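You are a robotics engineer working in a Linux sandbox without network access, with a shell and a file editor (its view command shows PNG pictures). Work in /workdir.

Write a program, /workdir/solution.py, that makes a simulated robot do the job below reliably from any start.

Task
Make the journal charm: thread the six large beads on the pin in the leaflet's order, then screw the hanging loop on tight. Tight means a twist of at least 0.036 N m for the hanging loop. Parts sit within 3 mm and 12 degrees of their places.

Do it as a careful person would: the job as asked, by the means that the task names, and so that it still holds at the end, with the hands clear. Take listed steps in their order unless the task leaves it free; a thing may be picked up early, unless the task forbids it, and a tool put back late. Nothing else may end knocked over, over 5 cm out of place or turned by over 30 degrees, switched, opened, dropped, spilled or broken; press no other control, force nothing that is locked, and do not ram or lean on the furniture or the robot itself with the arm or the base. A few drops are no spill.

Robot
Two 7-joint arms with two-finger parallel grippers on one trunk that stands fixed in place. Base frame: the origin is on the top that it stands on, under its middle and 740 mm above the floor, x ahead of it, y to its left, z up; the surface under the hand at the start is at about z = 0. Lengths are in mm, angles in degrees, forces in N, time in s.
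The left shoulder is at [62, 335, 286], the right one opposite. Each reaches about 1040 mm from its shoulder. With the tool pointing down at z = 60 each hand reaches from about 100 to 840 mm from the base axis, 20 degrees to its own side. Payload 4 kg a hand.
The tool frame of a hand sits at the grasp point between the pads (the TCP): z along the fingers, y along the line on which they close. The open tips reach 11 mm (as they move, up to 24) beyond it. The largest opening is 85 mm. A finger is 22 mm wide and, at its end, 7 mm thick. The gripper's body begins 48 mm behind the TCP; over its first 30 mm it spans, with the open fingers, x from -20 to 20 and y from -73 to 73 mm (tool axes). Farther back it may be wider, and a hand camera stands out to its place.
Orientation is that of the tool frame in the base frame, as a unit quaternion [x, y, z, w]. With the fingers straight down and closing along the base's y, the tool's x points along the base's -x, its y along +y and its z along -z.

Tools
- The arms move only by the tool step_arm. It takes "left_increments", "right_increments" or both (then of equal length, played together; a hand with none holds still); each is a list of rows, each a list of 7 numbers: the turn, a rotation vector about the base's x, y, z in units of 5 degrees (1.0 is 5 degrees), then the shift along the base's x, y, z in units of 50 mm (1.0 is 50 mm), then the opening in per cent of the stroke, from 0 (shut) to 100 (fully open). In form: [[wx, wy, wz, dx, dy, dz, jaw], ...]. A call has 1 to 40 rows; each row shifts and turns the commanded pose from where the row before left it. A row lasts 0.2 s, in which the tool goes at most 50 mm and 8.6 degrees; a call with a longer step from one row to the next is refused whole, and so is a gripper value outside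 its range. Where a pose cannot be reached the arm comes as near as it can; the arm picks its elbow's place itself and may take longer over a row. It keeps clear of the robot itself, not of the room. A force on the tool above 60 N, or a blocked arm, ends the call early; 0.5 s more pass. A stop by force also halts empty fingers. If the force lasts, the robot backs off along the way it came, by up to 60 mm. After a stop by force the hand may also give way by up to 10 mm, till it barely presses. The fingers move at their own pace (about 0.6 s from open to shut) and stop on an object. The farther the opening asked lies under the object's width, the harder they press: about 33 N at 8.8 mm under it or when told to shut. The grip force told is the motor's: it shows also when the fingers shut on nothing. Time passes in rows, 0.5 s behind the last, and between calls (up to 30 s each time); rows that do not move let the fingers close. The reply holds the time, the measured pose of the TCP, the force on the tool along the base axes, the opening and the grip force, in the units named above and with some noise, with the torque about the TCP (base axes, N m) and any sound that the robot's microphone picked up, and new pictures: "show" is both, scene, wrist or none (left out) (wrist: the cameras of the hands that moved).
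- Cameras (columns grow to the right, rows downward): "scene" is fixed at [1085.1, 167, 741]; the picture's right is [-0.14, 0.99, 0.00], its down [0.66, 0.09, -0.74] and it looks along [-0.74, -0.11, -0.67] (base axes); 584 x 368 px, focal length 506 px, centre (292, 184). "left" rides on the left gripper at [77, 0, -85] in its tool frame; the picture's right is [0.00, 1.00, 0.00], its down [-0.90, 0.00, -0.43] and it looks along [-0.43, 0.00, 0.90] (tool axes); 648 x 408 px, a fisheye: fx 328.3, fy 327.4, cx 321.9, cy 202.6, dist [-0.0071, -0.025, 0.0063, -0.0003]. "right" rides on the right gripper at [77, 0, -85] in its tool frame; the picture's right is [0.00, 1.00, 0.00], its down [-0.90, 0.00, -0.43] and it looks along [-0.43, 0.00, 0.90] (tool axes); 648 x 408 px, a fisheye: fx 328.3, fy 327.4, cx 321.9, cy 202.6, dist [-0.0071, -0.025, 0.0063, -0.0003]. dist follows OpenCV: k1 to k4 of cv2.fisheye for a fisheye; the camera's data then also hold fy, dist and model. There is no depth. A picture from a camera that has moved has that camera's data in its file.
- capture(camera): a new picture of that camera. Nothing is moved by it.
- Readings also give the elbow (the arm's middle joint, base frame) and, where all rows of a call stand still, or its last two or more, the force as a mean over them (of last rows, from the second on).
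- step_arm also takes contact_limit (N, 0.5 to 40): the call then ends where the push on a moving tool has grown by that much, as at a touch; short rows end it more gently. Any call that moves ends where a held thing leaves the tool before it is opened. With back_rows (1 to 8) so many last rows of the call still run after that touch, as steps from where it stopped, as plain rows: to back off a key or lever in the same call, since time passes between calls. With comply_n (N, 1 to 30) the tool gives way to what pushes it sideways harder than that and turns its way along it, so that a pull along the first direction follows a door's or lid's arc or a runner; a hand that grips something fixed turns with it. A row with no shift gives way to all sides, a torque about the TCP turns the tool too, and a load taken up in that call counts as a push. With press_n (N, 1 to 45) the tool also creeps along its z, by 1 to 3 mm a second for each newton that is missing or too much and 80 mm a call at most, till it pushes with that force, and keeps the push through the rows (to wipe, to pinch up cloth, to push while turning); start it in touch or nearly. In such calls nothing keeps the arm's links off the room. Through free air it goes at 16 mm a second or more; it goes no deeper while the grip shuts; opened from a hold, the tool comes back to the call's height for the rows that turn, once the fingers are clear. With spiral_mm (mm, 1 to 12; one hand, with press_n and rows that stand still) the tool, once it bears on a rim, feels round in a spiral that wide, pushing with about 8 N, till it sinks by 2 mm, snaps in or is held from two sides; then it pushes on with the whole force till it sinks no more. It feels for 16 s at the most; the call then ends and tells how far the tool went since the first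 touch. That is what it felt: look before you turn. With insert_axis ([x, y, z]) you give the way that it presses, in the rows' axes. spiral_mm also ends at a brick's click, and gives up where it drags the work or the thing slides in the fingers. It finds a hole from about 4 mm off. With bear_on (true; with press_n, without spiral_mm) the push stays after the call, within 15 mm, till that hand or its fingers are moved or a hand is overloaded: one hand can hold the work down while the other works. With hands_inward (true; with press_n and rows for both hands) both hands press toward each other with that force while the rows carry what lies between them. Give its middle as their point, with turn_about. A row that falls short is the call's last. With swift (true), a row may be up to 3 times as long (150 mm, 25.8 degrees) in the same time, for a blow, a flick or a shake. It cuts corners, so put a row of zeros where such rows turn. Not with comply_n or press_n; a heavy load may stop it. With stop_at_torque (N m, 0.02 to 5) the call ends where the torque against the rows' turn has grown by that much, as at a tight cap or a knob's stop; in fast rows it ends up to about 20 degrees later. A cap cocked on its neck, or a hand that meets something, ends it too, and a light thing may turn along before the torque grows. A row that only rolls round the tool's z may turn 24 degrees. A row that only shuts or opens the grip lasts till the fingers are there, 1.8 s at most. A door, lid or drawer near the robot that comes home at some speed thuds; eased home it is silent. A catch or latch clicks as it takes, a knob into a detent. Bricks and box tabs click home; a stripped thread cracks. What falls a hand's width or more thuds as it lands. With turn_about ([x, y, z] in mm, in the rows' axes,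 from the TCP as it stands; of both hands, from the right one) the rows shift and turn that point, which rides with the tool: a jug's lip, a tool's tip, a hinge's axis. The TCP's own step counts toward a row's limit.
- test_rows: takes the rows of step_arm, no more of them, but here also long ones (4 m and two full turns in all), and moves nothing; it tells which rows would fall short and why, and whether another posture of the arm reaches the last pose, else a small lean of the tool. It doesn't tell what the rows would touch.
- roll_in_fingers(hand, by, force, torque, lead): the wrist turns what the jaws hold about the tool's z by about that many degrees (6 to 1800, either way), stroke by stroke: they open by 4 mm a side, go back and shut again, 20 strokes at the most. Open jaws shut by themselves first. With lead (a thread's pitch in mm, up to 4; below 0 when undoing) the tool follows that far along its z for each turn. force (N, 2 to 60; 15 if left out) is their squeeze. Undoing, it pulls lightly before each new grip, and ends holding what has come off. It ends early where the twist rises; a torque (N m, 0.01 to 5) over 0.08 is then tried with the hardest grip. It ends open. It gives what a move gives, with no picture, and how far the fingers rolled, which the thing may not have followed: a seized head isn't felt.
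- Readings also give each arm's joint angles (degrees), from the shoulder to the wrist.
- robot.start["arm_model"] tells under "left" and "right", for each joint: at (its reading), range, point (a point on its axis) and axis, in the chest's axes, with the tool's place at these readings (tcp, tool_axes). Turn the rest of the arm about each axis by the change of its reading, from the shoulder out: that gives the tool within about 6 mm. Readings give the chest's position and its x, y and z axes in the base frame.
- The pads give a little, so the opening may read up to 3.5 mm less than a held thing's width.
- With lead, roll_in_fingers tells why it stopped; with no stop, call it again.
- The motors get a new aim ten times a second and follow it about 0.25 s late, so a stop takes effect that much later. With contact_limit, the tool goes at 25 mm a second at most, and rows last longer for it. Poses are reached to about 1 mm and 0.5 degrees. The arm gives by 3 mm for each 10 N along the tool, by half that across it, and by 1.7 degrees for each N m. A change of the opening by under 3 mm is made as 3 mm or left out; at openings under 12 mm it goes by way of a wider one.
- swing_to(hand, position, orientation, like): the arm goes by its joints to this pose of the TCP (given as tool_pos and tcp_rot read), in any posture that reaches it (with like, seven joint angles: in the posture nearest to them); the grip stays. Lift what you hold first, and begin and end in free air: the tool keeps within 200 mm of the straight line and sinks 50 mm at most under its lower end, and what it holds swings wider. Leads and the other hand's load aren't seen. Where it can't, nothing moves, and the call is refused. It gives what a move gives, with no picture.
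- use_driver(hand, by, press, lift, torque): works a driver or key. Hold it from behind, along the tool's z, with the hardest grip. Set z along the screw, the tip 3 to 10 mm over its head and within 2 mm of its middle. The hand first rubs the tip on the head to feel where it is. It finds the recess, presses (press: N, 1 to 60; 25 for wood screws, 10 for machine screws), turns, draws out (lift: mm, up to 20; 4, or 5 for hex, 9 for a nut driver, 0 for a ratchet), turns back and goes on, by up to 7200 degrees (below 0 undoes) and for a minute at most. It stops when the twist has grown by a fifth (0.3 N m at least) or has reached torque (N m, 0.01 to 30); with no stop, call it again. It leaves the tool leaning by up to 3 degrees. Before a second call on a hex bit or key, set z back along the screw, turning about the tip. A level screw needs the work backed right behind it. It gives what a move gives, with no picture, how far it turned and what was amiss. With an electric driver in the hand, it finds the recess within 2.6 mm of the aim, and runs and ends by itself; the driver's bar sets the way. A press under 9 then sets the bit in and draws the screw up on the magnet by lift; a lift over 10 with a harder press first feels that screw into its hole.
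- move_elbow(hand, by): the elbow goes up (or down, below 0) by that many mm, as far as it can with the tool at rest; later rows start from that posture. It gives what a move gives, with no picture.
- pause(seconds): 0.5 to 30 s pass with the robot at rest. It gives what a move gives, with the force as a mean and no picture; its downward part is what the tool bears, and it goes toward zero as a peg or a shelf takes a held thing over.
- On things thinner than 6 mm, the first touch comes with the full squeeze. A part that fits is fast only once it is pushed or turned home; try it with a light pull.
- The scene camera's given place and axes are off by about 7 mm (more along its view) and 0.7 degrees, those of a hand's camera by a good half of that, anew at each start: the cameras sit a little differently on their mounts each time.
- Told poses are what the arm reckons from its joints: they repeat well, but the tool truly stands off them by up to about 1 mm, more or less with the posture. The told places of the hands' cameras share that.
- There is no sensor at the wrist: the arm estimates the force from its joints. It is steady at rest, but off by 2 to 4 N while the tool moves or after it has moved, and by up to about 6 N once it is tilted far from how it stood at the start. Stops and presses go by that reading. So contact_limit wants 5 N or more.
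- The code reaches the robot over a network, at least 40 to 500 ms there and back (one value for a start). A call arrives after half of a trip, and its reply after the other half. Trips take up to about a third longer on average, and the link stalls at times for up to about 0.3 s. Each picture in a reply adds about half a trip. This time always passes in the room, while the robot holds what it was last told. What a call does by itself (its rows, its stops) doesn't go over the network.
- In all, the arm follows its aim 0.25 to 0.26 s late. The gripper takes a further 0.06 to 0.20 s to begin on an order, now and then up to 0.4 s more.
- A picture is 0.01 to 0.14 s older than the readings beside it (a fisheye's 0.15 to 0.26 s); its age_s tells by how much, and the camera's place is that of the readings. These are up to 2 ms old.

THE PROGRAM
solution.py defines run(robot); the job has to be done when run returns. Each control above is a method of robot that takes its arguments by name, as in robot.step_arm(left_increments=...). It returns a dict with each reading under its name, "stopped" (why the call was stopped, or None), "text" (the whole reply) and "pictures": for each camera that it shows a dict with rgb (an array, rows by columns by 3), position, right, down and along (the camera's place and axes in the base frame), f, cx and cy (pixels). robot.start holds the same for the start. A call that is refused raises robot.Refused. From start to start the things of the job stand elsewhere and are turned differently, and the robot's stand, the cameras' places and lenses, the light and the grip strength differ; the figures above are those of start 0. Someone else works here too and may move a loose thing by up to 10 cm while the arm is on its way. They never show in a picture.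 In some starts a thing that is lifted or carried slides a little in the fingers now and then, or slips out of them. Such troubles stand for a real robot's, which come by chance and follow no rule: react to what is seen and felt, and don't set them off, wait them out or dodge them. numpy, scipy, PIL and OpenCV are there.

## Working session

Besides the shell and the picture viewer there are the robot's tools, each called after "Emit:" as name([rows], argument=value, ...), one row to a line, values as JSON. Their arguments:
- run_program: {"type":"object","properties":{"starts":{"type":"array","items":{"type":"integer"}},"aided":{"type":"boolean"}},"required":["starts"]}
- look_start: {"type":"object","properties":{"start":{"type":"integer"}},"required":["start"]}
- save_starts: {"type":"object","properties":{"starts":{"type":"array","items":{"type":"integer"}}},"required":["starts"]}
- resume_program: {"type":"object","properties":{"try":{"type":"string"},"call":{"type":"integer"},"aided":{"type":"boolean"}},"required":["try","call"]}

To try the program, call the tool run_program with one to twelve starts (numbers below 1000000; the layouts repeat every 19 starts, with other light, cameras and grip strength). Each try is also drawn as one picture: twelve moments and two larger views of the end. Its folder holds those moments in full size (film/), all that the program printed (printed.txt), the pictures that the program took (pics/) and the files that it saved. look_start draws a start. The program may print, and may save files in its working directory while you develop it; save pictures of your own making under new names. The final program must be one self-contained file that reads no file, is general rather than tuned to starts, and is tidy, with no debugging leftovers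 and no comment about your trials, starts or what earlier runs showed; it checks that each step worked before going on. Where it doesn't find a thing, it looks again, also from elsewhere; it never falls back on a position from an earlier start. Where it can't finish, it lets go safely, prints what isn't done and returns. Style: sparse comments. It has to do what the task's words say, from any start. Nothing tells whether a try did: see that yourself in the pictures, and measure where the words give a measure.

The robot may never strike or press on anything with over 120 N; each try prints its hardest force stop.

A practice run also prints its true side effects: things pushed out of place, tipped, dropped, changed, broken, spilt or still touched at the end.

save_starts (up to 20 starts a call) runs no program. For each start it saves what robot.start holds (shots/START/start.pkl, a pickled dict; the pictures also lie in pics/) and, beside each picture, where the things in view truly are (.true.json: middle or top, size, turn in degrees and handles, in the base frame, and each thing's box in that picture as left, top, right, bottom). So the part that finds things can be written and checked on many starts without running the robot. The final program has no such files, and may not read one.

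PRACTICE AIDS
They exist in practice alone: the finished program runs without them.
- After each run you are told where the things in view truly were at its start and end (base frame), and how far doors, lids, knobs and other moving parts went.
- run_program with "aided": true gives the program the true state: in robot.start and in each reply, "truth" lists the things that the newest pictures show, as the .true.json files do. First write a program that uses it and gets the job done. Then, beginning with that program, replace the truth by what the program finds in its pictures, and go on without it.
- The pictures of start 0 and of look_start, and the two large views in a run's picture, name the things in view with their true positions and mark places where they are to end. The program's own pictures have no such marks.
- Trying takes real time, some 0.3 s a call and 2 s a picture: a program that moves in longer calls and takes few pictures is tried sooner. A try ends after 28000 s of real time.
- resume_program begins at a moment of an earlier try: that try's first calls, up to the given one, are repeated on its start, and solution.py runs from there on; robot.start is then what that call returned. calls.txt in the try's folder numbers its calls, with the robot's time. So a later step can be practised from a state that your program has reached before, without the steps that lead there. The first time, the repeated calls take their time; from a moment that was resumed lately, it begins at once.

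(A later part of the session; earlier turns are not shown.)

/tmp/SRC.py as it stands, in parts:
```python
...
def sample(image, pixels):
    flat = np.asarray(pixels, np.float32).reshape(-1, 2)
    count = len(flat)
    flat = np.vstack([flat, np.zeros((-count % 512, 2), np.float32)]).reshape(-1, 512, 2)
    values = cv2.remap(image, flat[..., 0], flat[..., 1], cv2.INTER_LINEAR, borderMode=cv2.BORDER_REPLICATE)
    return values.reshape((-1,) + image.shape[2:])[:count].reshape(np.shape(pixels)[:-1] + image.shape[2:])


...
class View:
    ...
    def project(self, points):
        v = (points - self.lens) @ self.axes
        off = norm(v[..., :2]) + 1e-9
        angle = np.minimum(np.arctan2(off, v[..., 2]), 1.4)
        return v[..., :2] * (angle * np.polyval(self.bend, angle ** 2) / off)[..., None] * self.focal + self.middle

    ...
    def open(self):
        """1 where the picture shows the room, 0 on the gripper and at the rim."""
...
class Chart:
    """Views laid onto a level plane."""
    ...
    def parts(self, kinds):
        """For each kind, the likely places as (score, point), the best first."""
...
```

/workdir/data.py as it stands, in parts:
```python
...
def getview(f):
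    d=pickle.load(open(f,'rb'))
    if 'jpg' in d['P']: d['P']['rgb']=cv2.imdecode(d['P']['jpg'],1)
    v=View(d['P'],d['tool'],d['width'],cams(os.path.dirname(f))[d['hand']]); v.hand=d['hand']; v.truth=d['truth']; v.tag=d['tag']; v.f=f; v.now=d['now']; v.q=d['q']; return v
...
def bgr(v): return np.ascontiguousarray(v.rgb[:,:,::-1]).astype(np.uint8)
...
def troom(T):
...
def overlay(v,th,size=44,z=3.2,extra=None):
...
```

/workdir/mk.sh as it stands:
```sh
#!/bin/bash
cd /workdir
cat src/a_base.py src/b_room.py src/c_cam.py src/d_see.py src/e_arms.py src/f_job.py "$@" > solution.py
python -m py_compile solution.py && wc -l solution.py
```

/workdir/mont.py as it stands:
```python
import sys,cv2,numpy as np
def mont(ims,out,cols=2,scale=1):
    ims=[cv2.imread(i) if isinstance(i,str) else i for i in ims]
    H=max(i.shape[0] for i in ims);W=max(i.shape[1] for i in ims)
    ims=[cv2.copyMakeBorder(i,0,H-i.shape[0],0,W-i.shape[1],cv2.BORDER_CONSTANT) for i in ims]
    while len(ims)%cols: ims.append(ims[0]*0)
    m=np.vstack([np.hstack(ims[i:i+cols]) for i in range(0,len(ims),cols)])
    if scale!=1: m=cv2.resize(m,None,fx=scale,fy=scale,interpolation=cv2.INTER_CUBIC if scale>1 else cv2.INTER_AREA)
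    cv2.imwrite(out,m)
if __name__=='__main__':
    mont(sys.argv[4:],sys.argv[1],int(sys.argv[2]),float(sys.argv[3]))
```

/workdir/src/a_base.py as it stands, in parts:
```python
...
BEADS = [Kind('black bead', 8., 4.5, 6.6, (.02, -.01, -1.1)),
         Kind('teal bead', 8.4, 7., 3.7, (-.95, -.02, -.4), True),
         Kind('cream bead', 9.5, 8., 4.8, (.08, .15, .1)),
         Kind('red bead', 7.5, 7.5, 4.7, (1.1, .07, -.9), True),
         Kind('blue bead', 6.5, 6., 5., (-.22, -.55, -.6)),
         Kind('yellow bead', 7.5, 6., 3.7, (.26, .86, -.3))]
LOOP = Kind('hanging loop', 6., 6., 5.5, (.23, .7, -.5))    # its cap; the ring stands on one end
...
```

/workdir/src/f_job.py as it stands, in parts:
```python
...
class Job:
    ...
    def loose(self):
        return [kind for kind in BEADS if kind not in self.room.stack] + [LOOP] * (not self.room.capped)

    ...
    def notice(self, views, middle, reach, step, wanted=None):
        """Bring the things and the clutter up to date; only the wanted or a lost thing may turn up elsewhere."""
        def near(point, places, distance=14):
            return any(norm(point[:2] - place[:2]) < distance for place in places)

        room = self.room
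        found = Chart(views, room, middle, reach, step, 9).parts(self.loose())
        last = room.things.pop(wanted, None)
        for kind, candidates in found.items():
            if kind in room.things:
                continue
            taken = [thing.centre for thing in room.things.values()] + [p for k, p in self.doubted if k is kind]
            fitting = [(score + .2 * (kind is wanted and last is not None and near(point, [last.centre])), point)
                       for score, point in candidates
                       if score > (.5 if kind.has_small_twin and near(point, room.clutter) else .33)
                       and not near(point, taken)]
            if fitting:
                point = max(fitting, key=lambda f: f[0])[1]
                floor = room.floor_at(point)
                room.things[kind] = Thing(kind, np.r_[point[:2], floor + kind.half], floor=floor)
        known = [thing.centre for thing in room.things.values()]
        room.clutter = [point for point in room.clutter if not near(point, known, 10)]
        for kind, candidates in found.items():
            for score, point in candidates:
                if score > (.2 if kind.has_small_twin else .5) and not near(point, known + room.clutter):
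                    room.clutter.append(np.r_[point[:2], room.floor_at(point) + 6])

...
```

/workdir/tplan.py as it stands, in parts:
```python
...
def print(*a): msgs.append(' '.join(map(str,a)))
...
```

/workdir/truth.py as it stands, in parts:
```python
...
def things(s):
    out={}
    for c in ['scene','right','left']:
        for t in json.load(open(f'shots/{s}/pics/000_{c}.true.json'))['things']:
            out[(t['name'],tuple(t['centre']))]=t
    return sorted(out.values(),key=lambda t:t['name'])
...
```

Emit:
run_program(starts=[200,119,121,107], aided=true)

```text
start 200: the program ran to its end; ended at 712 s after 275 calls; force stops 0; side effects: none; picture: runs/030_start200/film.png
truly, at the start (base frame, mm): large black bead middle [472.0, 137.0, 5.0], turned -47.0 degrees; large teal bead middle [517.0, 153.0, 13.0], turned 33.0 degrees; large cream bead middle [566.0, 29.0, 8.0], turned -50.0 degrees; large red bead middle [559.0, -14.0, 8.0], turned -27.0 degrees; large blue bead middle [523.0, -119.0, 6.0], turned -169.0 degrees; large yellow bead middle [361.0, -75.0, 6.0], turned -171.0 degrees; hanging loop middle [709.0, -97.0, 6.0], turned -142.0 degrees; leaflet middle [468.0, -297.0, 133.0], turned 177.0 degrees; charm pin middle [500.0, 45.0, 67.0], turned 180.0 degrees; small teal bead middle [370.0, 20.0, 11.0], turned 180.0 degrees; small red bead middle [559.0, 192.0, 11.0], turned 177.0 degrees; cork coaster middle [335.0, 45.0, 3.0], turned 180.0 degrees; cork coaster middle [597.0, 160.0, 3.0], turned 177.0 degrees
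truly, at the end (base frame, mm): large black bead middle [472.0, 137.0, 5.0], turned -47.0 degrees; large teal bead middle [517.0, 153.0, 13.0], turned 33.0 degrees; large cream bead middle [566.0, 29.0, 8.0], turned -50.0 degrees; large red bead middle [559.0, -14.0, 8.0], turned -27.0 degrees; large blue bead middle [523.0, -119.0, 6.0], turned -169.0 degrees; large yellow bead middle [635.0, 177.0, 13.0], turned -6.0 degrees; hanging loop middle [581.0, 133.0, 12.0], turned 71.0 degrees
order: black bead, teal bead, cream bead, red bead, blue bead, yellow bead
  that was not the yellow bead
  that was not the hanging loop
robot time 712 cpu 49

start 119: the program ran to its end; ended at 982 s after 402 calls; force stops 0; side effects: none; picture: runs/030_start119/film.png
truly, at the start (base frame, mm): large black bead middle [188.0, -124.0, 11.0], turned 148.0 degrees; large teal bead middle [58.0, 150.0, 7.0], turned 30.0 degrees; large cream bead middle [305.0, -217.0, 8.0], turned 65.0 degrees; large red bead middle [366.0, 196.0, 8.0], turned 105.0 degrees; large blue bead middle [414.0, -84.0, 6.0], turned -63.0 degrees; large yellow bead middle [4.0, 211.0, 6.0], turned -125.0 degrees; hanging loop middle [346.0, 294.0, 6.0], turned 110.0 degrees; leaflet middle [593.0, -14.0, 133.0], turned -84.0 degrees; charm pin middle [205.0, 100.0, 67.0], turned -90.0 degrees; glue stick middle [600.0, -430.0, 49.0], turned -90.0 degrees; cork coaster middle [205.0, 265.0, 3.0], turned -90.0 degrees; small red bead middle [175.0, 225.0, 11.0], turned -90.0 degrees; small teal bead middle [178.0, -40.0, 11.0], turned -88.0 degrees; cork coaster middle [155.0, -76.0, 3.0], turned -88.0 degrees
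truly, at the end (base frame, mm): large black bead middle [188.0, -124.0, 11.0], turned 148.0 degrees; large teal bead middle [58.0, 150.0, 7.0], turned 30.0 degrees; large cream bead middle [305.0, -217.0, 8.0], turned 65.0 degrees; large red bead middle [366.0, 196.0, 8.0], turned 105.0 degrees; large blue bead middle [414.0, -84.0, 6.0], turned -63.0 degrees; large yellow bead middle [140.0, -92.0, 13.0], turned -70.0 degrees; hanging loop middle [233.0, 304.0, 12.0], turned 70.0 degrees
order: black bead, teal bead, cream bead, red bead, blue bead, yellow bead
  no place to look from
  the hanging loop was not found
  the hanging loop was not found
  no place to look from
  no place to look from
  that was not the hanging loop
robot time 982 cpu 50

start 121: the program ran to its end; ended at 710 s after 281 calls; force stops 0; side effects: none; picture: runs/030_start121/film.png
truly, at the start (base frame, mm): large black bead middle [389.0, 207.0, 5.0], turned -31.0 degrees; large teal bead middle [445.0, -72.0, 7.0], turned -139.0 degrees; large cream bead middle [266.0, -85.0, 8.0], turned -137.0 degrees; large red bead middle [461.0, 144.0, 8.0], turned -88.0 degrees; large blue bead middle [564.0, -117.0, 6.0], turned 1.0 degrees; large yellow bead middle [565.0, 186.0, 6.0], turned 15.0 degrees; hanging loop middle [521.0, -135.0, 6.0], turned 102.0 degrees; leaflet middle [460.0, -298.0, 133.0], turned -171.0 degrees; charm pin middle [500.0, 45.0, 67.0], turned 180.0 degrees; small teal bead middle [370.0, 20.0, 11.0], turned -180.0 degrees; cork coaster middle [335.0, 45.0, 3.0], turned -180.0 degrees; small red bead middle [625.0, 75.0, 11.0], turned 180.0 degrees; cork coaster middle [665.0, 45.0, 3.0], turned -180.0 degrees
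truly, at the end (base frame, mm): large black bead middle [389.0, 207.0, 5.0], turned -31.0 degrees; large teal bead middle [445.0, -72.0, 7.0], turned -139.0 degrees; large cream bead middle [266.0, -85.0, 8.0], turned -137.0 degrees; large red bead middle [461.0, 144.0, 8.0], turned -88.0 degrees; large blue bead middle [564.0, -117.0, 6.0], turned 1.0 degrees; large yellow bead middle [404.0, 60.0, 12.0], turned -82.0 degrees; hanging loop middle [669.0, 98.0, 12.0], turned 164.0 degrees
order: black bead, teal bead, cream bead, red bead, blue bead, yellow bead
  that was not the hanging loop
robot time 710 cpu 45

start 107: the program ran to its end; ended at 761 s after 308 calls; force stops 0; side effects: none; picture: runs/030_start107/film.png
truly, at the start (base frame, mm): large black bead middle [122.0, 80.0, 5.0], turned -81.0 degrees; large teal bead middle [373.0, -24.0, 7.0], turned -95.0 degrees; large cream bead middle [273.0, -137.0, 8.0], turned -167.0 degrees; large red bead middle [286.0, 155.0, 8.0], turned 61.0 degrees; large blue bead middle [135.0, 188.0, 6.0], turned 167.0 degrees; large yellow bead middle [125.0, 124.0, 6.0], turned 21.0 degrees; hanging loop middle [407.0, 278.0, 6.0], turned -22.0 degrees; leaflet middle [515.0, 22.0, 133.0], turned -95.0 degrees; small teal bead middle [230.0, 20.0, 11.0], turned -90.0 degrees; cork coaster middle [205.0, -15.0, 3.0], turned -90.0 degrees; thread spool middle [600.0, 680.0, 22.0], turned -90.0 degrees; charm pin middle [205.0, 150.0, 67.0], turned -90.0 degrees; cork coaster middle [205.0, 315.0, 3.0], turned -90.0 degrees; small red bead middle [175.0, 275.0, 11.0], turned -90.0 degrees
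truly, at the end (base frame, mm): large black bead middle [122.0, 80.0, 5.0], turned -81.0 degrees; large teal bead middle [373.0, -24.0, 7.0], turned -95.0 degrees; large cream bead middle [273.0, -137.0, 8.0], turned -167.0 degrees; large red bead middle [286.0, 155.0, 8.0], turned 61.0 degrees; large blue bead middle [135.0, 188.0, 6.0], turned 167.0 degrees; large yellow bead middle [222.0, -47.0, 13.0], turned 69.0 degrees; hanging loop middle [144.0, -22.0, 17.0], turned 111.0 degrees
order: black bead, teal bead, cream bead, red bead, blue bead, yellow bead
  that was not the hanging loop
robot time 761 cpu 46
```

```bash
cd /workdir; grep -h DFIT runs/030_*/log.txt | sed 's/array//g' | sort -k2,2 -k4,4n -k5,5n | cut -c1-110; for s in 200 119 121 107; do echo == $s; grep -B7 "## .*not" runs/030_start$s/log.txt | grep -v DFIT | cut -c1-130 | tail -32; done
```

```text
DFIT hanging loop 1 -0.44 plain 0.45 (([340.83, 292.12,   6.  ]), ([0.94, 0.34, 0.  ]))
DFIT hanging loop 1 -0.04 plain 0.40 (([144. , -22. ,  11.5]), ([0., 0., 1.]))
DFIT hanging loop 1 0.08 plain 0.00 (([350. , -35. ,  11.5]), ([0., 0., 1.]))
DFIT hanging loop 1 0.25 plain 0.12 (([575.8 , 134.79,  12.  ]), ([ 0.95, -0.33,  0.  ]))
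DFIT hanging loop 1 0.42 plain 0.31 (([329.46,  14.21,  12.  ]), ([ 0.64, -0.77,  0.  ]))
DFIT hanging loop 1 0.51 plain 0.31 (([171.5 , -52.81,  12.  ]), ([-1.  , -0.03,  0.  ]))
DFIT hanging loop 1 0.53 plain 0.21 (([ 515.62, -136.14,    6.  ]), ([0.98, 0.21, 0.  ]))
DFIT hanging loop 1 0.55 plain 0.08 (([667.48,  92.71,  12.  ]), ([0.28, 0.96, 0.  ]))
DFIT hanging loop 1 0.57 plain 0.21 (([409.06, 283.1 ,   6.  ]), ([-0.37, -0.93,  0.  ]))
DFIT hanging loop 1 0.61 plain 0.26 (([340.83, 292.12,   6.  ]), ([0.94, 0.34, 0.  ]))
DFIT hanging loop 1 0.64 plain 0.25 (([ 712.39, -101.33,    6.  ]), ([-0.62,  0.79,  0.  ]))
DFIT hanging loop 1 0.70 plain 0.00 (([227.83, 305.88,  12.  ]), ([ 0.94, -0.34,  0.  ]))
DFIT hanging loop 3 -0.69 plain 0.23 (([340.83, 292.12,   6.  ]), ([0.94, 0.34, 0.  ]))
DFIT hanging loop 5 0.39 plain 0.08 (([144. , -22. ,  11.5]), ([0., 0., 1.]))
DFIT hanging loop 5 0.42 plain 0.00 (([ 712.39, -101.33,    6.  ]), ([-0.62,  0.79,  0.  ]))
DFIT hanging loop 5 0.45 plain 0.27 (([350. , -35. ,  11.5]), ([0., 0., 1.]))
DFIT hanging loop 5 0.60 plain 0.41 (([329.46,  14.21,  12.  ]), ([ 0.64, -0.77,  0.  ]))
DFIT hanging loop 5 0.75 plain 0.04 (([409.06, 283.1 ,   6.  ]), ([-0.37, -0.93,  0.  ]))
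DFIT hanging loop 5 0.75 plain 0.18 (([227.83, 305.88,  12.  ]), ([ 0.94, -0.34,  0.  ]))
DFIT hanging loop 5 0.76 plain 0.28 (([575.8 , 134.79,  12.  ]), ([ 0.95, -0.33,  0.  ]))
DFIT hanging loop 5 0.77 plain 0.00 (([667.48,  92.71,  12.  ]), ([0.28, 0.96, 0.  ]))
DFIT hanging loop 5 0.78 plain 0.22 (([171.5 , -52.81,  12.  ]), ([-1.  , -0.03,  0.  ]))
DFIT hanging loop 5 0.83 plain 0.02 (([ 515.62, -136.14,    6.  ]), ([0.98, 0.21, 0.  ]))
DFIT hanging loop 5 1.13 plain 0.03 (([340.83, 292.12,   6.  ]), ([0.94, 0.34, 0.  ]))
DFIT yellow bead 1 -1.44 plain 0.74 (([430., -48.,   6.]), ([ 0., -0., -1.]))
DFIT yellow bead 1 -1.42 plain 0.78 (([408., -21.,   6.]), ([-0., -0., -1.]))
DFIT yellow bead 1 -1.41 plain 0.76 (([165., 267.,  12.]), ([-0.,  0., -1.]))
DFIT yellow bead 1 -1.40 plain 0.74 (([125., 124.,   6.]), ([0., 0., 1.]))
DFIT yellow bead 1 -1.40 plain 0.79 (([259.,  47.,  12.]), ([0., 0., 1.]))
DFIT yellow bead 1 -1.36 plain 0.74 (([361., -75.,   6.]), ([0., 0., 1.]))
DFIT yellow bead 1 -1.34 plain 0.77 (([404.,  60.,  12.]), ([0., 0., 1.]))
DFIT yellow bead 1 -1.33 plain 0.79 (([565., 186.,   6.]), ([0., 0., 1.]))
DFIT yellow bead 1 -1.18 plain 0.57 (([208.,  11.,  13.]), ([ 0.68, -0.16,  0.72]))
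DFIT yellow bead 1 -1.10 plain 0.51 (([222., -47.,  13.]), ([ 0.65, -0.25, -0.72]))
DFIT yellow bead 1 -1.04 plain 0.42 (([228., 231.,  13.]), ([ 0.49, -0.49,  0.72]))
DFIT yellow bead 1 -1.04 plain 0.77 (([  4., 211.,   6.]), ([0., 0., 1.]))
DFIT yellow bead 1 -0.95 plain 0.20 (([140., -92.,  13.]), ([-0.88, -0.32, -0.36]))
DFIT yellow bead 1 -0.88 plain 0.60 (([662., 192.,  13.]), ([-0.22, -0.67,  0.71]))
DFIT yellow bead 1 -0.83 plain 0.41 (([256., -74.,  13.]), ([-0.52, -0.77,  0.36]))
DFIT yellow bead 1 -0.73 plain 0.41 (([635., 177.,  13.]), ([-0.07, -0.69, -0.72]))
DFIT yellow bead 1 -0.71 plain -0.00 (([ 135., -133.,   13.]), ([0.93, 0.07, 0.36]))
DFIT yellow bead 1 -0.70 plain 0.00 (([269., 383.,   7.]), ([-0.41,  0.83, -0.37]))
DFIT yellow bead 1 -0.45 plain -0.00 (([381., 105.,  13.]), ([1.  , 0.07, 0.  ]))
DFIT yellow bead 1 -0.39 plain -0.00 (([310., 116.,  13.]), ([ 0.88, -0.3 , -0.36]))
DFIT yellow bead 1 0.62 plain 0.45 (([361., -75.,   6.]), ([0., 0., 1.]))
DFIT yellow bead 4 -1.34 plain 0.79 (([165., 267.,  12.]), ([-0.,  0., -1.]))
DFIT yellow bead 5 -1.43 plain 0.79 (([430., -48.,   6.]), ([ 0., -0., -1.]))
DFIT yellow bead 5 -1.36 plain 0.79 (([259.,  47.,  12.]), ([0., 0., 1.]))
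DFIT yellow bead 5 -1.33 plain 0.80 (([  4., 211.,   6.]), ([0., 0., 1.]))
DFIT yellow bead 5 -1.31 plain 0.71 (([208.,  11.,  13.]), ([ 0.68, -0.16,  0.72]))
DFIT yellow bead 5 -1.29 plain 0.81 (([565., 186.,   6.]), ([0., 0., 1.]))
DFIT yellow bead 5 -1.17 plain 0.76 (([222., -47.,  13.]), ([ 0.65, -0.25, -0.72]))
DFIT yellow bead 5 -1.11 plain 0.82 (([125., 124.,   6.]), ([0., 0., 1.]))
DFIT yellow bead 5 -1.10 plain 0.73 (([662., 192.,  13.]), ([-0.22, -0.67,  0.71]))
DFIT yellow bead 5 -1.09 plain 0.71 (([635., 177.,  13.]), ([-0.07, -0.69, -0.72]))
DFIT yellow bead 5 -1.08 plain 0.80 (([408., -21.,   6.]), ([-0., -0., -1.]))
DFIT yellow bead 5 -1.04 plain 0.79 (([361., -75.,   6.]), ([0., 0., 1.]))
DFIT yellow bead 5 -1.03 plain 0.64 (([228., 231.,  13.]), ([ 0.49, -0.49,  0.72]))
DFIT yellow bead 5 -1.00 plain 0.80 (([404.,  60.,  12.]), ([0., 0., 1.]))
DFIT yellow bead 5 -0.98 plain 0.55 (([256., -74.,  13.]), ([-0.52, -0.77,  0.36]))
DFIT yellow bead 5 -0.92 plain 0.38 (([269., 383.,   7.]), ([-0.41,  0.83, -0.37]))
DFIT yellow bead 5 -0.89 plain 0.52 (([381., 105.,  13.]), ([1.  , 0.07, 0.  ]))
DFIT yellow bead 5 -0.80 plain 0.65 (([310., 116.,  13.]), ([ 0.88, -0.3 , -0.36]))
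DFIT yellow bead 5 -0.71 plain 0.40 (([140., -92.,  13.]), ([-0.88, -0.32, -0.36]))
DFIT yellow bead 5 -0.68 plain 0.36 (([ 135., -133.,   13.]), ([0.93, 0.07, 0.36]))
DFIT yellow bead 5 0.51 plain 0.00 (([361., -75.,   6.]), ([0., 0., 1.]))
== 200
 140.4   centre [ 711.92 -101.68    7.5 ] 0.63 2.58
 140.4   axis (array([-0.6,  0.8,  0. ]), np.float64(1.0673121213912964)) 1
 140.4   centre [ 712.   -100.78    6.  ] 0.66 3.43
 140.4   axis (array([0.38, 0.77, 0.52]), np.float64(0.4541274905204773)) 1
 140.4   centre [711.47 -99.96   7.33] 0.65 2.81
 140.4 ##   that was not the yellow bead
--
 536.6   axis (array([0., 0., 1.]), np.float64(0.18969492614269257)) 1
 539.5   look 64 hanging_inspect left [669.7 194.3  92.3]
 545.7   look 65 hanging_inspect left [635.1 170.6 100.4]
 551.0   look 66 hanging_inspect left [621.1 179.6  99.4]
 555.8   look 67 hanging_inspect left [636.7 185.8 100. ]
 555.8   axis (array([0., 0., 1.]), np.float64(0.0)) 5
 555.8   centre [634.29 178.12  12.  ] 0.24 1.84
 555.8 ##   that was not the hanging loop
== 119
 520.3   look 46 hanging_find left [145.9 152.5 284.5]
 526.1   look 47 hanging_find left [543.3 361.9 279.8]
 531.1   look 48 hanging_find left [375.6 -67.2 284.4]
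 534.3   look 49 hanging_find left [142.6 -72.6 284.6]
 546.2   look 50 hanging_find right [ 361.  -273.6  284.7]
 554.7   look 51 hanging_find left [ 229.4 -229.9  262.9]
 564.5   look 52 hanging_find right [ 584.2 -278.7  284.6]
 564.5 ##   the hanging loop was not found
--
 583.3   look 57 hanging_find right [ 151.6 -245.7  284.3]
 586.8   look 58 hanging_find right [148.9 -24.  284.7]
 596.8   look 59 hanging_find left [370.2 174.3 284.6]
 600.6   look 60 hanging_find left [137.5 176.6 284.2]
 607.5   look 61 hanging_find left [554.9 390.9 280.1]
 610.1   look 62 hanging_find left [387.1 407.2 284.5]
 613.5   look 63 hanging_find left [156.1 410.6 284.5]
 613.5 ##   the hanging loop was not found
--
 777.1   axis (array([0., 0., 1.]), np.float64(0.16726471483707428)) 1
 786.1   look 80 hanging_inspect right [ 138.3 -108.2   99. ]
 794.9   look 81 hanging_inspect right [172.3 -72.5  92.5]
 808.0   look 82 hanging_inspect left [ 143.4 -100.   100.6]
 811.2   look 83 hanging_inspect left [148.3 -94.7 100.3]
 811.2   axis (array([0., 0., 1.]), np.float64(0.0)) 5
 811.2   centre [139.52 -90.98  12.  ] 0.28 1.96
 811.2 ##   that was not the hanging loop
== 121
 412.2   axis (array([0.98, 0.17, 0.  ]), np.float64(0.2607317864894867)) 1
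 416.7   look 49 hanging_inspect left [391.6  69.9  99.3]
 423.3   look 50 hanging_inspect left [395.7  48.7  98.7]
 433.1   look 51 hanging_inspect left [417.9  68.4  98.9]
 437.3   look 52 hanging_inspect left [399.5  54.5 100.5]
 437.3   axis (array([0., 0., 1.]), np.float64(0.06299222260713577)) 5
 437.3   centre [403.38  60.06  12.  ] 0.23 1.96
 437.3 ##   that was not the hanging loop
== 107
 486.5   axis (array([0., 0., 1.]), np.float64(0.19654040038585663)) 1
 494.3   look 50 hanging_inspect right [230.9 -45.3 100.4]
 496.9   look 51 hanging_inspect right [228.  -42.3  99.9]
 501.5   look 52 hanging_inspect right [235.8 -57.1  99. ]
 513.9   look 53 hanging_inspect left [226.8 -56.1  99.9]
 513.9   axis (array([0., 0., 1.]), np.float64(0.0)) 5
 513.9   centre [220.66 -48.13  12.  ] 0.19 1.79
 513.9 ##   that was not the hanging loop
```

```bash
cd /workdir; sed -n '/^ *[0-9.]* survey/,+9p' runs/030_start119/log.txt | cut -c1-260; awk '/=== mount hanging/{f=1} f' runs/030_start119/log.txt | cut -c1-150 | head -75
```

```text
  61.6 survey Leaflet(foot=array([500.67, -22.47,   0.  ]), facing=np.float64(186.0)) [210.  98.] [array([156., -76.]), array([206., 262.])] clutter [array([174., 224.,  12.])]
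  61.6     black bead [ 186.  -126.    10.5] ERR [-2.  -2.  -0.5] ang 0 true axis [0. 0. 1.]
  61.6     teal bead [ 58. 148.   7.] ERR [ 0. -2.  0.] ang 0 true axis [0. 0. 1.]
  61.6     cream bead [ 306. -218.    8.] ERR [ 1. -1.  0.] ang 0 true axis [0. 0. 1.]
  61.6     red bead [368.  196.    7.5] ERR [ 2.   0.  -0.5] ang 0 true axis [0. 0. 1.]
  61.6     blue bead [418. -84.   6.] ERR [4. 0. 0.] ang 0 true axis [0. 0. 1.]
  61.6     yellow bead [  4. 206.   6.] ERR [ 0. -5.  0.] ang 0 true axis [0. 0. 1.]
  61.6     hanging loop [344. 292.   6.] ERR [ 3.17 -0.12  0.  ] ang 90 true axis [0.94 0.34 0.  ]
  77.0   look 6 _read_leaflet left [424.7  23.2 425.4]
  77.0 ## order: black bead, teal bead, cream bead, red bead, blue bead, yellow bead
 475.8 === mount hanging loop
 494.9   look 41 hanging_find left [356.4 313.7 134.9]
 498.5   look 42 hanging_find left [338.2 281.9 290.5]
 501.2   look 43 hanging_find left [361.2 364.1 284.7]
 504.9   look 44 hanging_find left [354.1 149.7 284.5]
 513.4   look 45 hanging_find left [144.7 381.4 284.3]
 520.3   look 46 hanging_find left [145.9 152.5 284.5]
 526.1   look 47 hanging_find left [543.3 361.9 279.8]
 531.1   look 48 hanging_find left [375.6 -67.2 284.4]
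 534.3   look 49 hanging_find left [142.6 -72.6 284.6]
 546.2   look 50 hanging_find right [ 361.  -273.6  284.7]
 554.7   look 51 hanging_find left [ 229.4 -229.9  262.9]
 564.5   look 52 hanging_find right [ 584.2 -278.7  284.6]
 564.5 ##   the hanging loop was not found
 566.5   look 53 hanging_find right [ 574.  -272.6  284.1]
 573.1   look 54 hanging_find right [ 568.9 -292.5  279.9]
 576.0   look 55 hanging_find right [ 381.6 -245.4  284.6]
 579.2   look 56 hanging_find right [375.6 -23.8 284.4]
 583.3   look 57 hanging_find right [ 151.6 -245.7  284.3]
 586.8   look 58 hanging_find right [148.9 -24.  284.7]
 596.8   look 59 hanging_find left [370.2 174.3 284.6]
 600.6   look 60 hanging_find left [137.5 176.6 284.2]
 607.5   look 61 hanging_find left [554.9 390.9 280.1]
 610.1   look 62 hanging_find left [387.1 407.2 284.5]
 613.5   look 63 hanging_find left [156.1 410.6 284.5]
 613.5 ##   the hanging loop was not found
 615.6   look 64 hanging_find left [166.  416.1 284.7]
 627.7   look 65 hanging_find left [ -8.3 377.4 329.5]
 637.9   look 66 hanging_find left [264.  355.6 284.7]
 643.4   look 67 hanging_find left [ 93.5 158.  279.3]
 646.0   look 68 hanging_find left [261.4 141.2 284.5]
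 650.1   look 69 hanging_find left [496.4 354.  284.4]
 659.8   look 70 hanging_find left [ 45.4 -87.3 284.4]
 663.0   look 71 hanging_find left [280.5 -84.1 285. ]
 667.4   look 72 hanging_find left [  70.3 -190.5  262.4]
 690.0   look 73 hanging_find right [-101.1 -409.   125.8]
 690.0   axis (array([-0.18, -0.46,  0.87]), np.float64(0.0)) 1
 690.0 ##   no place to look from
 716.7   look 74 hanging_inspect right [ -82.5 -353.2   94.1]
 743.0   look 75 hanging_inspect right [ -82.3 -364.5   94.5]
 743.0 ##   no place to look from
 743.0   axis (array([0.41, 0.91, 0.  ]), np.float64(-0.30716338008642197)) 3
 743.0   centre [ -77.42 -359.29    6.  ] 0.60 2.42
 743.0   axis (array([0.41, 0.91, 0.  ]), np.float64(-0.30716338008642197)) 3
 743.0   centre [ -77.42 -359.29    6.  ] 0.60 2.42
 743.0   axis (array([ 0.76, -0.48,  0.43]), np.float64(0.2298596168627988)) 3
 743.0   centre [ -77.49 -359.07    7.39] 0.81 3.11
DFIT hanging loop 3 -0.69 plain 0.23 (array([340.83, 292.12,   6.  ]), array([0.94, 0.34, 0.  ]))
 743.0   axis (array([-0.18, -0.46,  0.87]), np.float64(0.0)) 1
 743.0   centre [ -77.49 -358.54    7.94] 0.64 2.82
 743.0   axis (array([ 0.78, -0.46,  0.42]), np.float64(0.4458299682916476)) 1
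 743.0   centre [ -77.12 -358.92    7.39] 0.74 3.26
DFIT hanging loop 1 -0.44 plain 0.45 (array([340.83, 292.12,   6.  ]), array([0.94, 0.34, 0.  ]))
 743.0 inspect [ -77.42 -359.29    6.  ] [0.41 0.91 0.  ] 0.0 ERR [-418.25 -651.41    0.  ] ang 46 true axis [0.94 0.34 0.  ]
 743.0 grip cost 18.2 right [ 7.49 -0.   20.79] [-0.81  0.34  0.47] pitch -30 tilt -120 26.0 False
 747.5   look 76 hanging_measure_from_above right [ -79.9 -362.    72.5]
 747.5   centre [ -77.12 -358.62    6.  ] 0.79 2.71
 747.5 above [ -77.12 -358.62    6.  ] 0.0 ERR [-417.95 -650.74    0.  ] ang 46 true axis [0.94 0.34 0.  ]
 751.1   look 77 hanging_pick right [ -80.1 -361.4   27.7]
 751.1   centre [ -77.19 -359.07    6.  ] 0.78 3.02
 754.3 picked w 14.1 sq 26 [ 7.5  -0.   20.73]
 769.9 === mount hanging loop
 773.6   look 78 hanging_find right [191.2 -51.1 284.3]
 777.1   look 79 hanging_find right [162.  -82.2 141. ]
 777.1   axis (array([0., 0., 1.]), np.float64(0.16726471483707428)) 1
 786.1   look 80 hanging_inspect right [ 138.3 -108.2   99. ]
 794.9   look 81 hanging_inspect right [172.3 -72.5  92.5]
 808.0   look 82 hanging_inspect left [ 143.4 -100.   100.6]
 811.2   look 83 hanging_inspect left [148.3 -94.7 100.3]
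 811.2   axis (array([0., 0., 1.]), np.float64(0.0)) 5
 811.2   centre [139.52 -90.98  12.  ] 0.28 1.96
 811.2 ##   that was not the hanging loop
 815.0   look 84 hanging_find left [ 156.  -103.2  283.9]
 817.1   look 85 hanging_find left [148.1 -74.8 284.4]
 820.8   look 86 hanging_find left [ 111.9 -180.7  262.5]
```

```bash
cd /workdir; cat > t_k.py <<'E'
exec(open('data.py').read())
run='runs/030_start119'
V=[getview(f) for n in (41,42,43) for f in glob.glob(f'{run}/v{n:03d}*')]
ims=[bgr(v) for v in V]
for v,d in zip(V,(220,380,380)):
    T=troom(v.truth); t=T.things[LOOP]; print(t, v.now and [n['name'] for n in v.now])
    c=Chart([v],T,t.centre,d*.7,d/190,9); print(c.parts([LOOP,BEADS[5]]))
    print(sample(v.tint,v.project(t.centre[None])),sample(v.open,v.project(t.centre[None])),v.camera.white)
    ims.append(overlay(v,t))
mont(ims,'tmp_a.png',3)
E
python t_k.py; sed -n '/^ *4[3-7][0-9]\.[0-9]/p' runs/030_start119/log.txt | cut -c1-160 | tail -22
```

```text
Thing(kind=Kind(name='hanging loop', radius=6.0, half=6.0, end=5.5, tint=(0.23, 0.7, -0.5), has_small_twin=False), centre=array([340.83, 292.12,   6.  ]), axis=array([0.94, 0.34, 0.  ]), floor=0.0) ['large black bead', 'large teal bead', 'large red bead', 'large blue bead', 'large yellow bead', 'hanging loop', 'cork coaster', 'small red bead', 'charm pin', 'leaflet', 'small teal bead', 'thread spool']
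{Kind(name='hanging loop', radius=6.0, half=6.0, end=5.5, tint=(0.23, 0.7, -0.5), has_small_twin=False): [(np.float32(0.9078881), array([341.99, 289.8 ,   9.  ]))], Kind(name='yellow bead', radius=7.5, half=6.0, end=3.7, tint=(0.26, 0.86, -0.3), has_small_twin=False): [(np.float32(0.6373561), array([341.99, 289.8 ,   9.  ]))]}
[[0.3  0.96 4.33]] [1.] [0.99 1.01 1.  ]
Thing(kind=Kind(name='hanging loop', radius=6.0, half=6.0, end=5.5, tint=(0.23, 0.7, -0.5), has_small_twin=False), centre=array([340.83, 292.12,   6.  ]), axis=array([0.94, 0.34, 0.  ]), floor=0.0) ['large black bead', 'large teal bead', 'large red bead', 'large blue bead', 'large yellow bead', 'hanging loop', 'cork coaster', 'small red bead', 'charm pin', 'leaflet']
{Kind(name='hanging loop', radius=6.0, half=6.0, end=5.5, tint=(0.23, 0.7, -0.5), has_small_twin=False): [(np.float32(0.8358449), array([342.83, 288.12,   9.  ]))], Kind(name='yellow bead', radius=7.5, half=6.0, end=3.7, tint=(0.26, 0.86, -0.3), has_small_twin=False): [(np.float32(0.5671193), array([342.83, 288.12,   9.  ]))]}
[[0.24 0.53 4.42]] [1.] [0.99 1.01 1.  ]
Thing(kind=Kind(name='hanging loop', radius=6.0, half=6.0, end=5.5, tint=(0.23, 0.7, -0.5), has_small_twin=False), centre=array([340.83, 292.12,   6.  ]), axis=array([0.94, 0.34, 0.  ]), floor=0.0) ['large black bead', 'large teal bead', 'large red bead', 'large blue bead', 'large yellow bead', 'hanging loop', 'cork coaster', 'small red bead', 'charm pin', 'thread spool']
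{Kind(name='hanging loop', radius=6.0, half=6.0, end=5.5, tint=(0.23, 0.7, -0.5), has_small_twin=False): [(np.float32(0.81520295), array([342.83, 288.12,   9.  ]))], Kind(name='yellow bead', radius=7.5, half=6.0, end=3.7, tint=(0.26, 0.86, -0.3), has_small_twin=False): [(np.float32(0.55841666), array([342.83, 288.12,   9.  ]))]}
[[0.26 0.71 4.43]] [1.] [0.99 1.01 1.  ]
 441.5   look 38 yellow_inspect right [239.6 239.   99.4]
 441.5   axis (array([ 0.27, -0.61,  0.74]), np.float64(0.6434634622273872)) 5
 441.5   centre [228.34 230.32  13.14] 0.63 2.86
 441.5   axis (array([0., 0., 1.]), np.float64(0.0)) 5
 441.5   centre [228.26 231.75  12.  ] 0.26 1.83
 441.5   axis (array([0., 0., 1.]), np.float64(0.0)) 5
 441.5   centre [228.26 231.75  12.  ] 0.26 1.83
 441.5   axis (array([ 0.27, -0.61,  0.74]), np.float64(0.6434634622273872)) 5
 441.5   centre [228.34 230.32  13.14] 0.63 2.86
 441.5   axis (array([-1.  , -0.05, -0.  ]), np.float64(0.039826005697250366)) 1
 441.5   centre [229.54 229.05  12.  ] 0.27 1.92
 441.5   axis (array([ 0.18, -0.67,  0.72]), np.float64(0.41805920004844666)) 1
 441.5   centre [227.81 228.82  13.18] 0.73 2.97
 441.5 inspect [228.34 230.32  13.14] [ 0.27 -0.61  0.74] 6.0 ERR [ 0.34 -0.68  0.14] ang 14 true axis [ 0.49 -0.49  0.72]
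 441.5 grip cost 0.9 right [ 0.   -0.   18.33] [-0.67  0.   -0.74] pitch 0 tilt -42 29.0 False
 451.2   look 39 yellow_measure_from_above right [228.5 230.3  76.4]
 451.2   centre [228.71 230.62  13.14] 0.74 2.99
 451.2 above [228.71 230.62  13.14] 6.0 ERR [ 0.71 -0.38  0.14] ang 14 true axis [ 0.49 -0.49  0.72]
 454.8   look 40 yellow_pick right [228.6 231.   31.4]
 454.8   centre [228.71 231.07  13.14] 0.52 2.81
 458.0 picked w 14.7 sq 24 [-0.15  0.   18.26]
 475.8 === mount hanging loop
```

View /workdir/tmp_a.png

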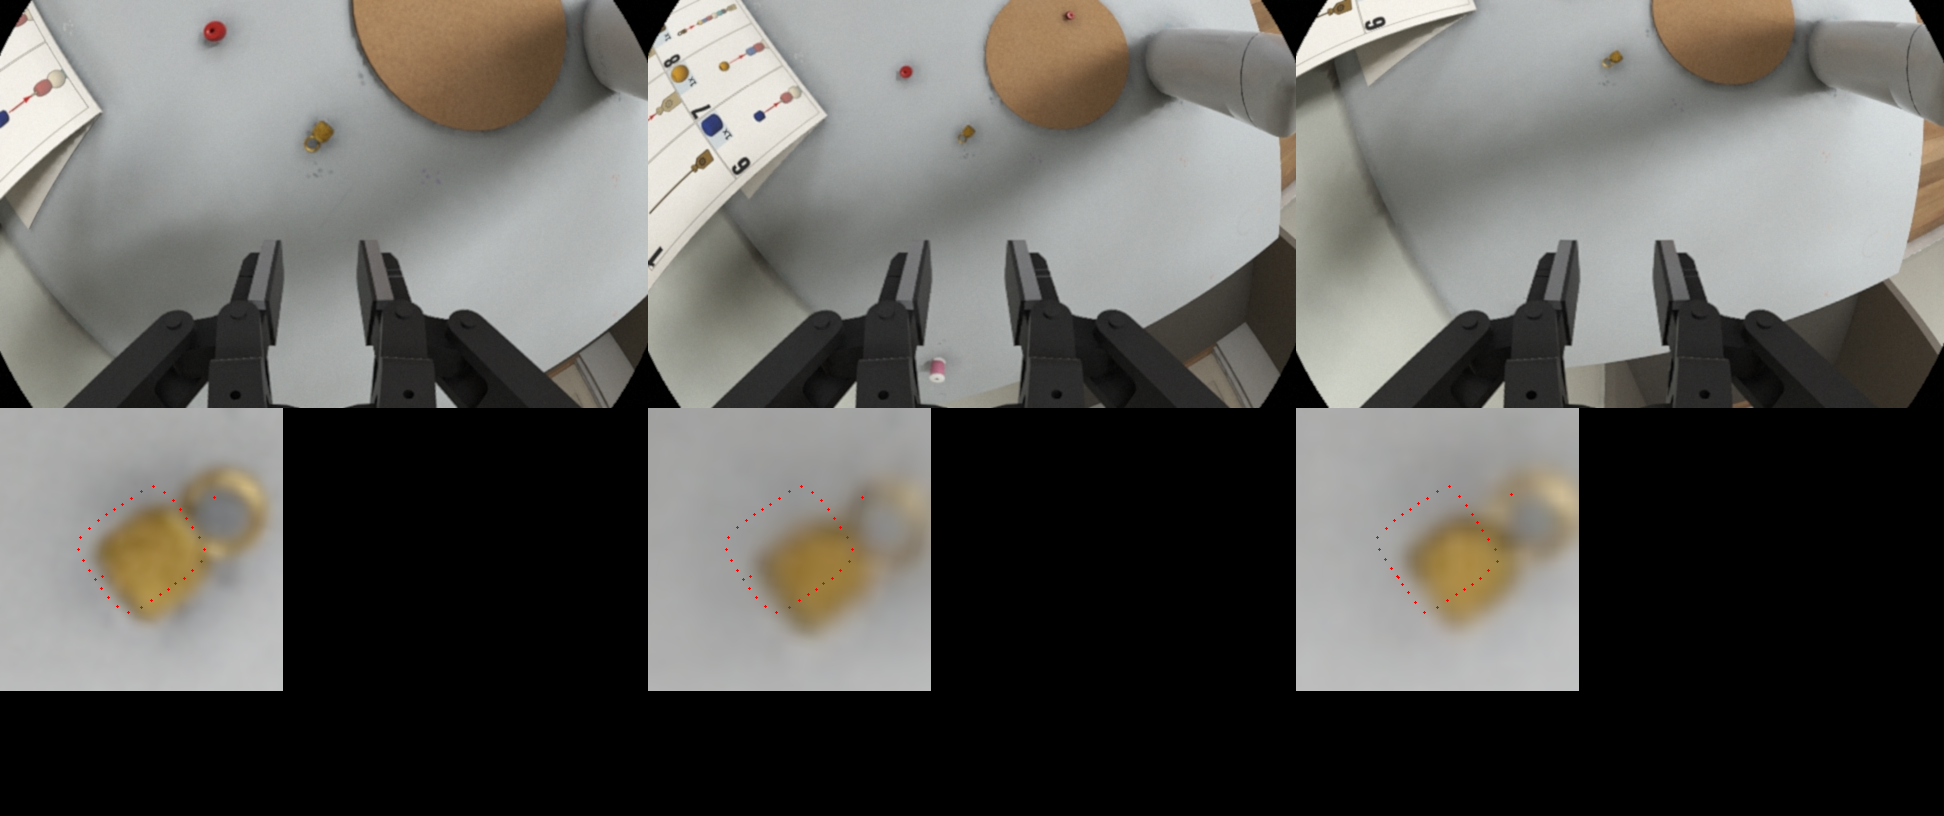

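```bash
cd /workdir; python - <<'E'
def sub(f,a,b):
    s=open(f).read(); assert s.count(a)==1,(f,a,s.count(a)); open(f,'w').write(s.replace(a,b))
sub('src/f_job.py',"found = Chart(views, room, middle, reach, step, 9).parts(self.loose())","found = Chart(views, room, middle, reach, step, 9).parts(sorted(self.loose(), key=lambda k: k is not wanted))")
E
./mk.sh; awk 'length>120{print FNR": "length}' solution.py
```

```text
1577 solution.py
```

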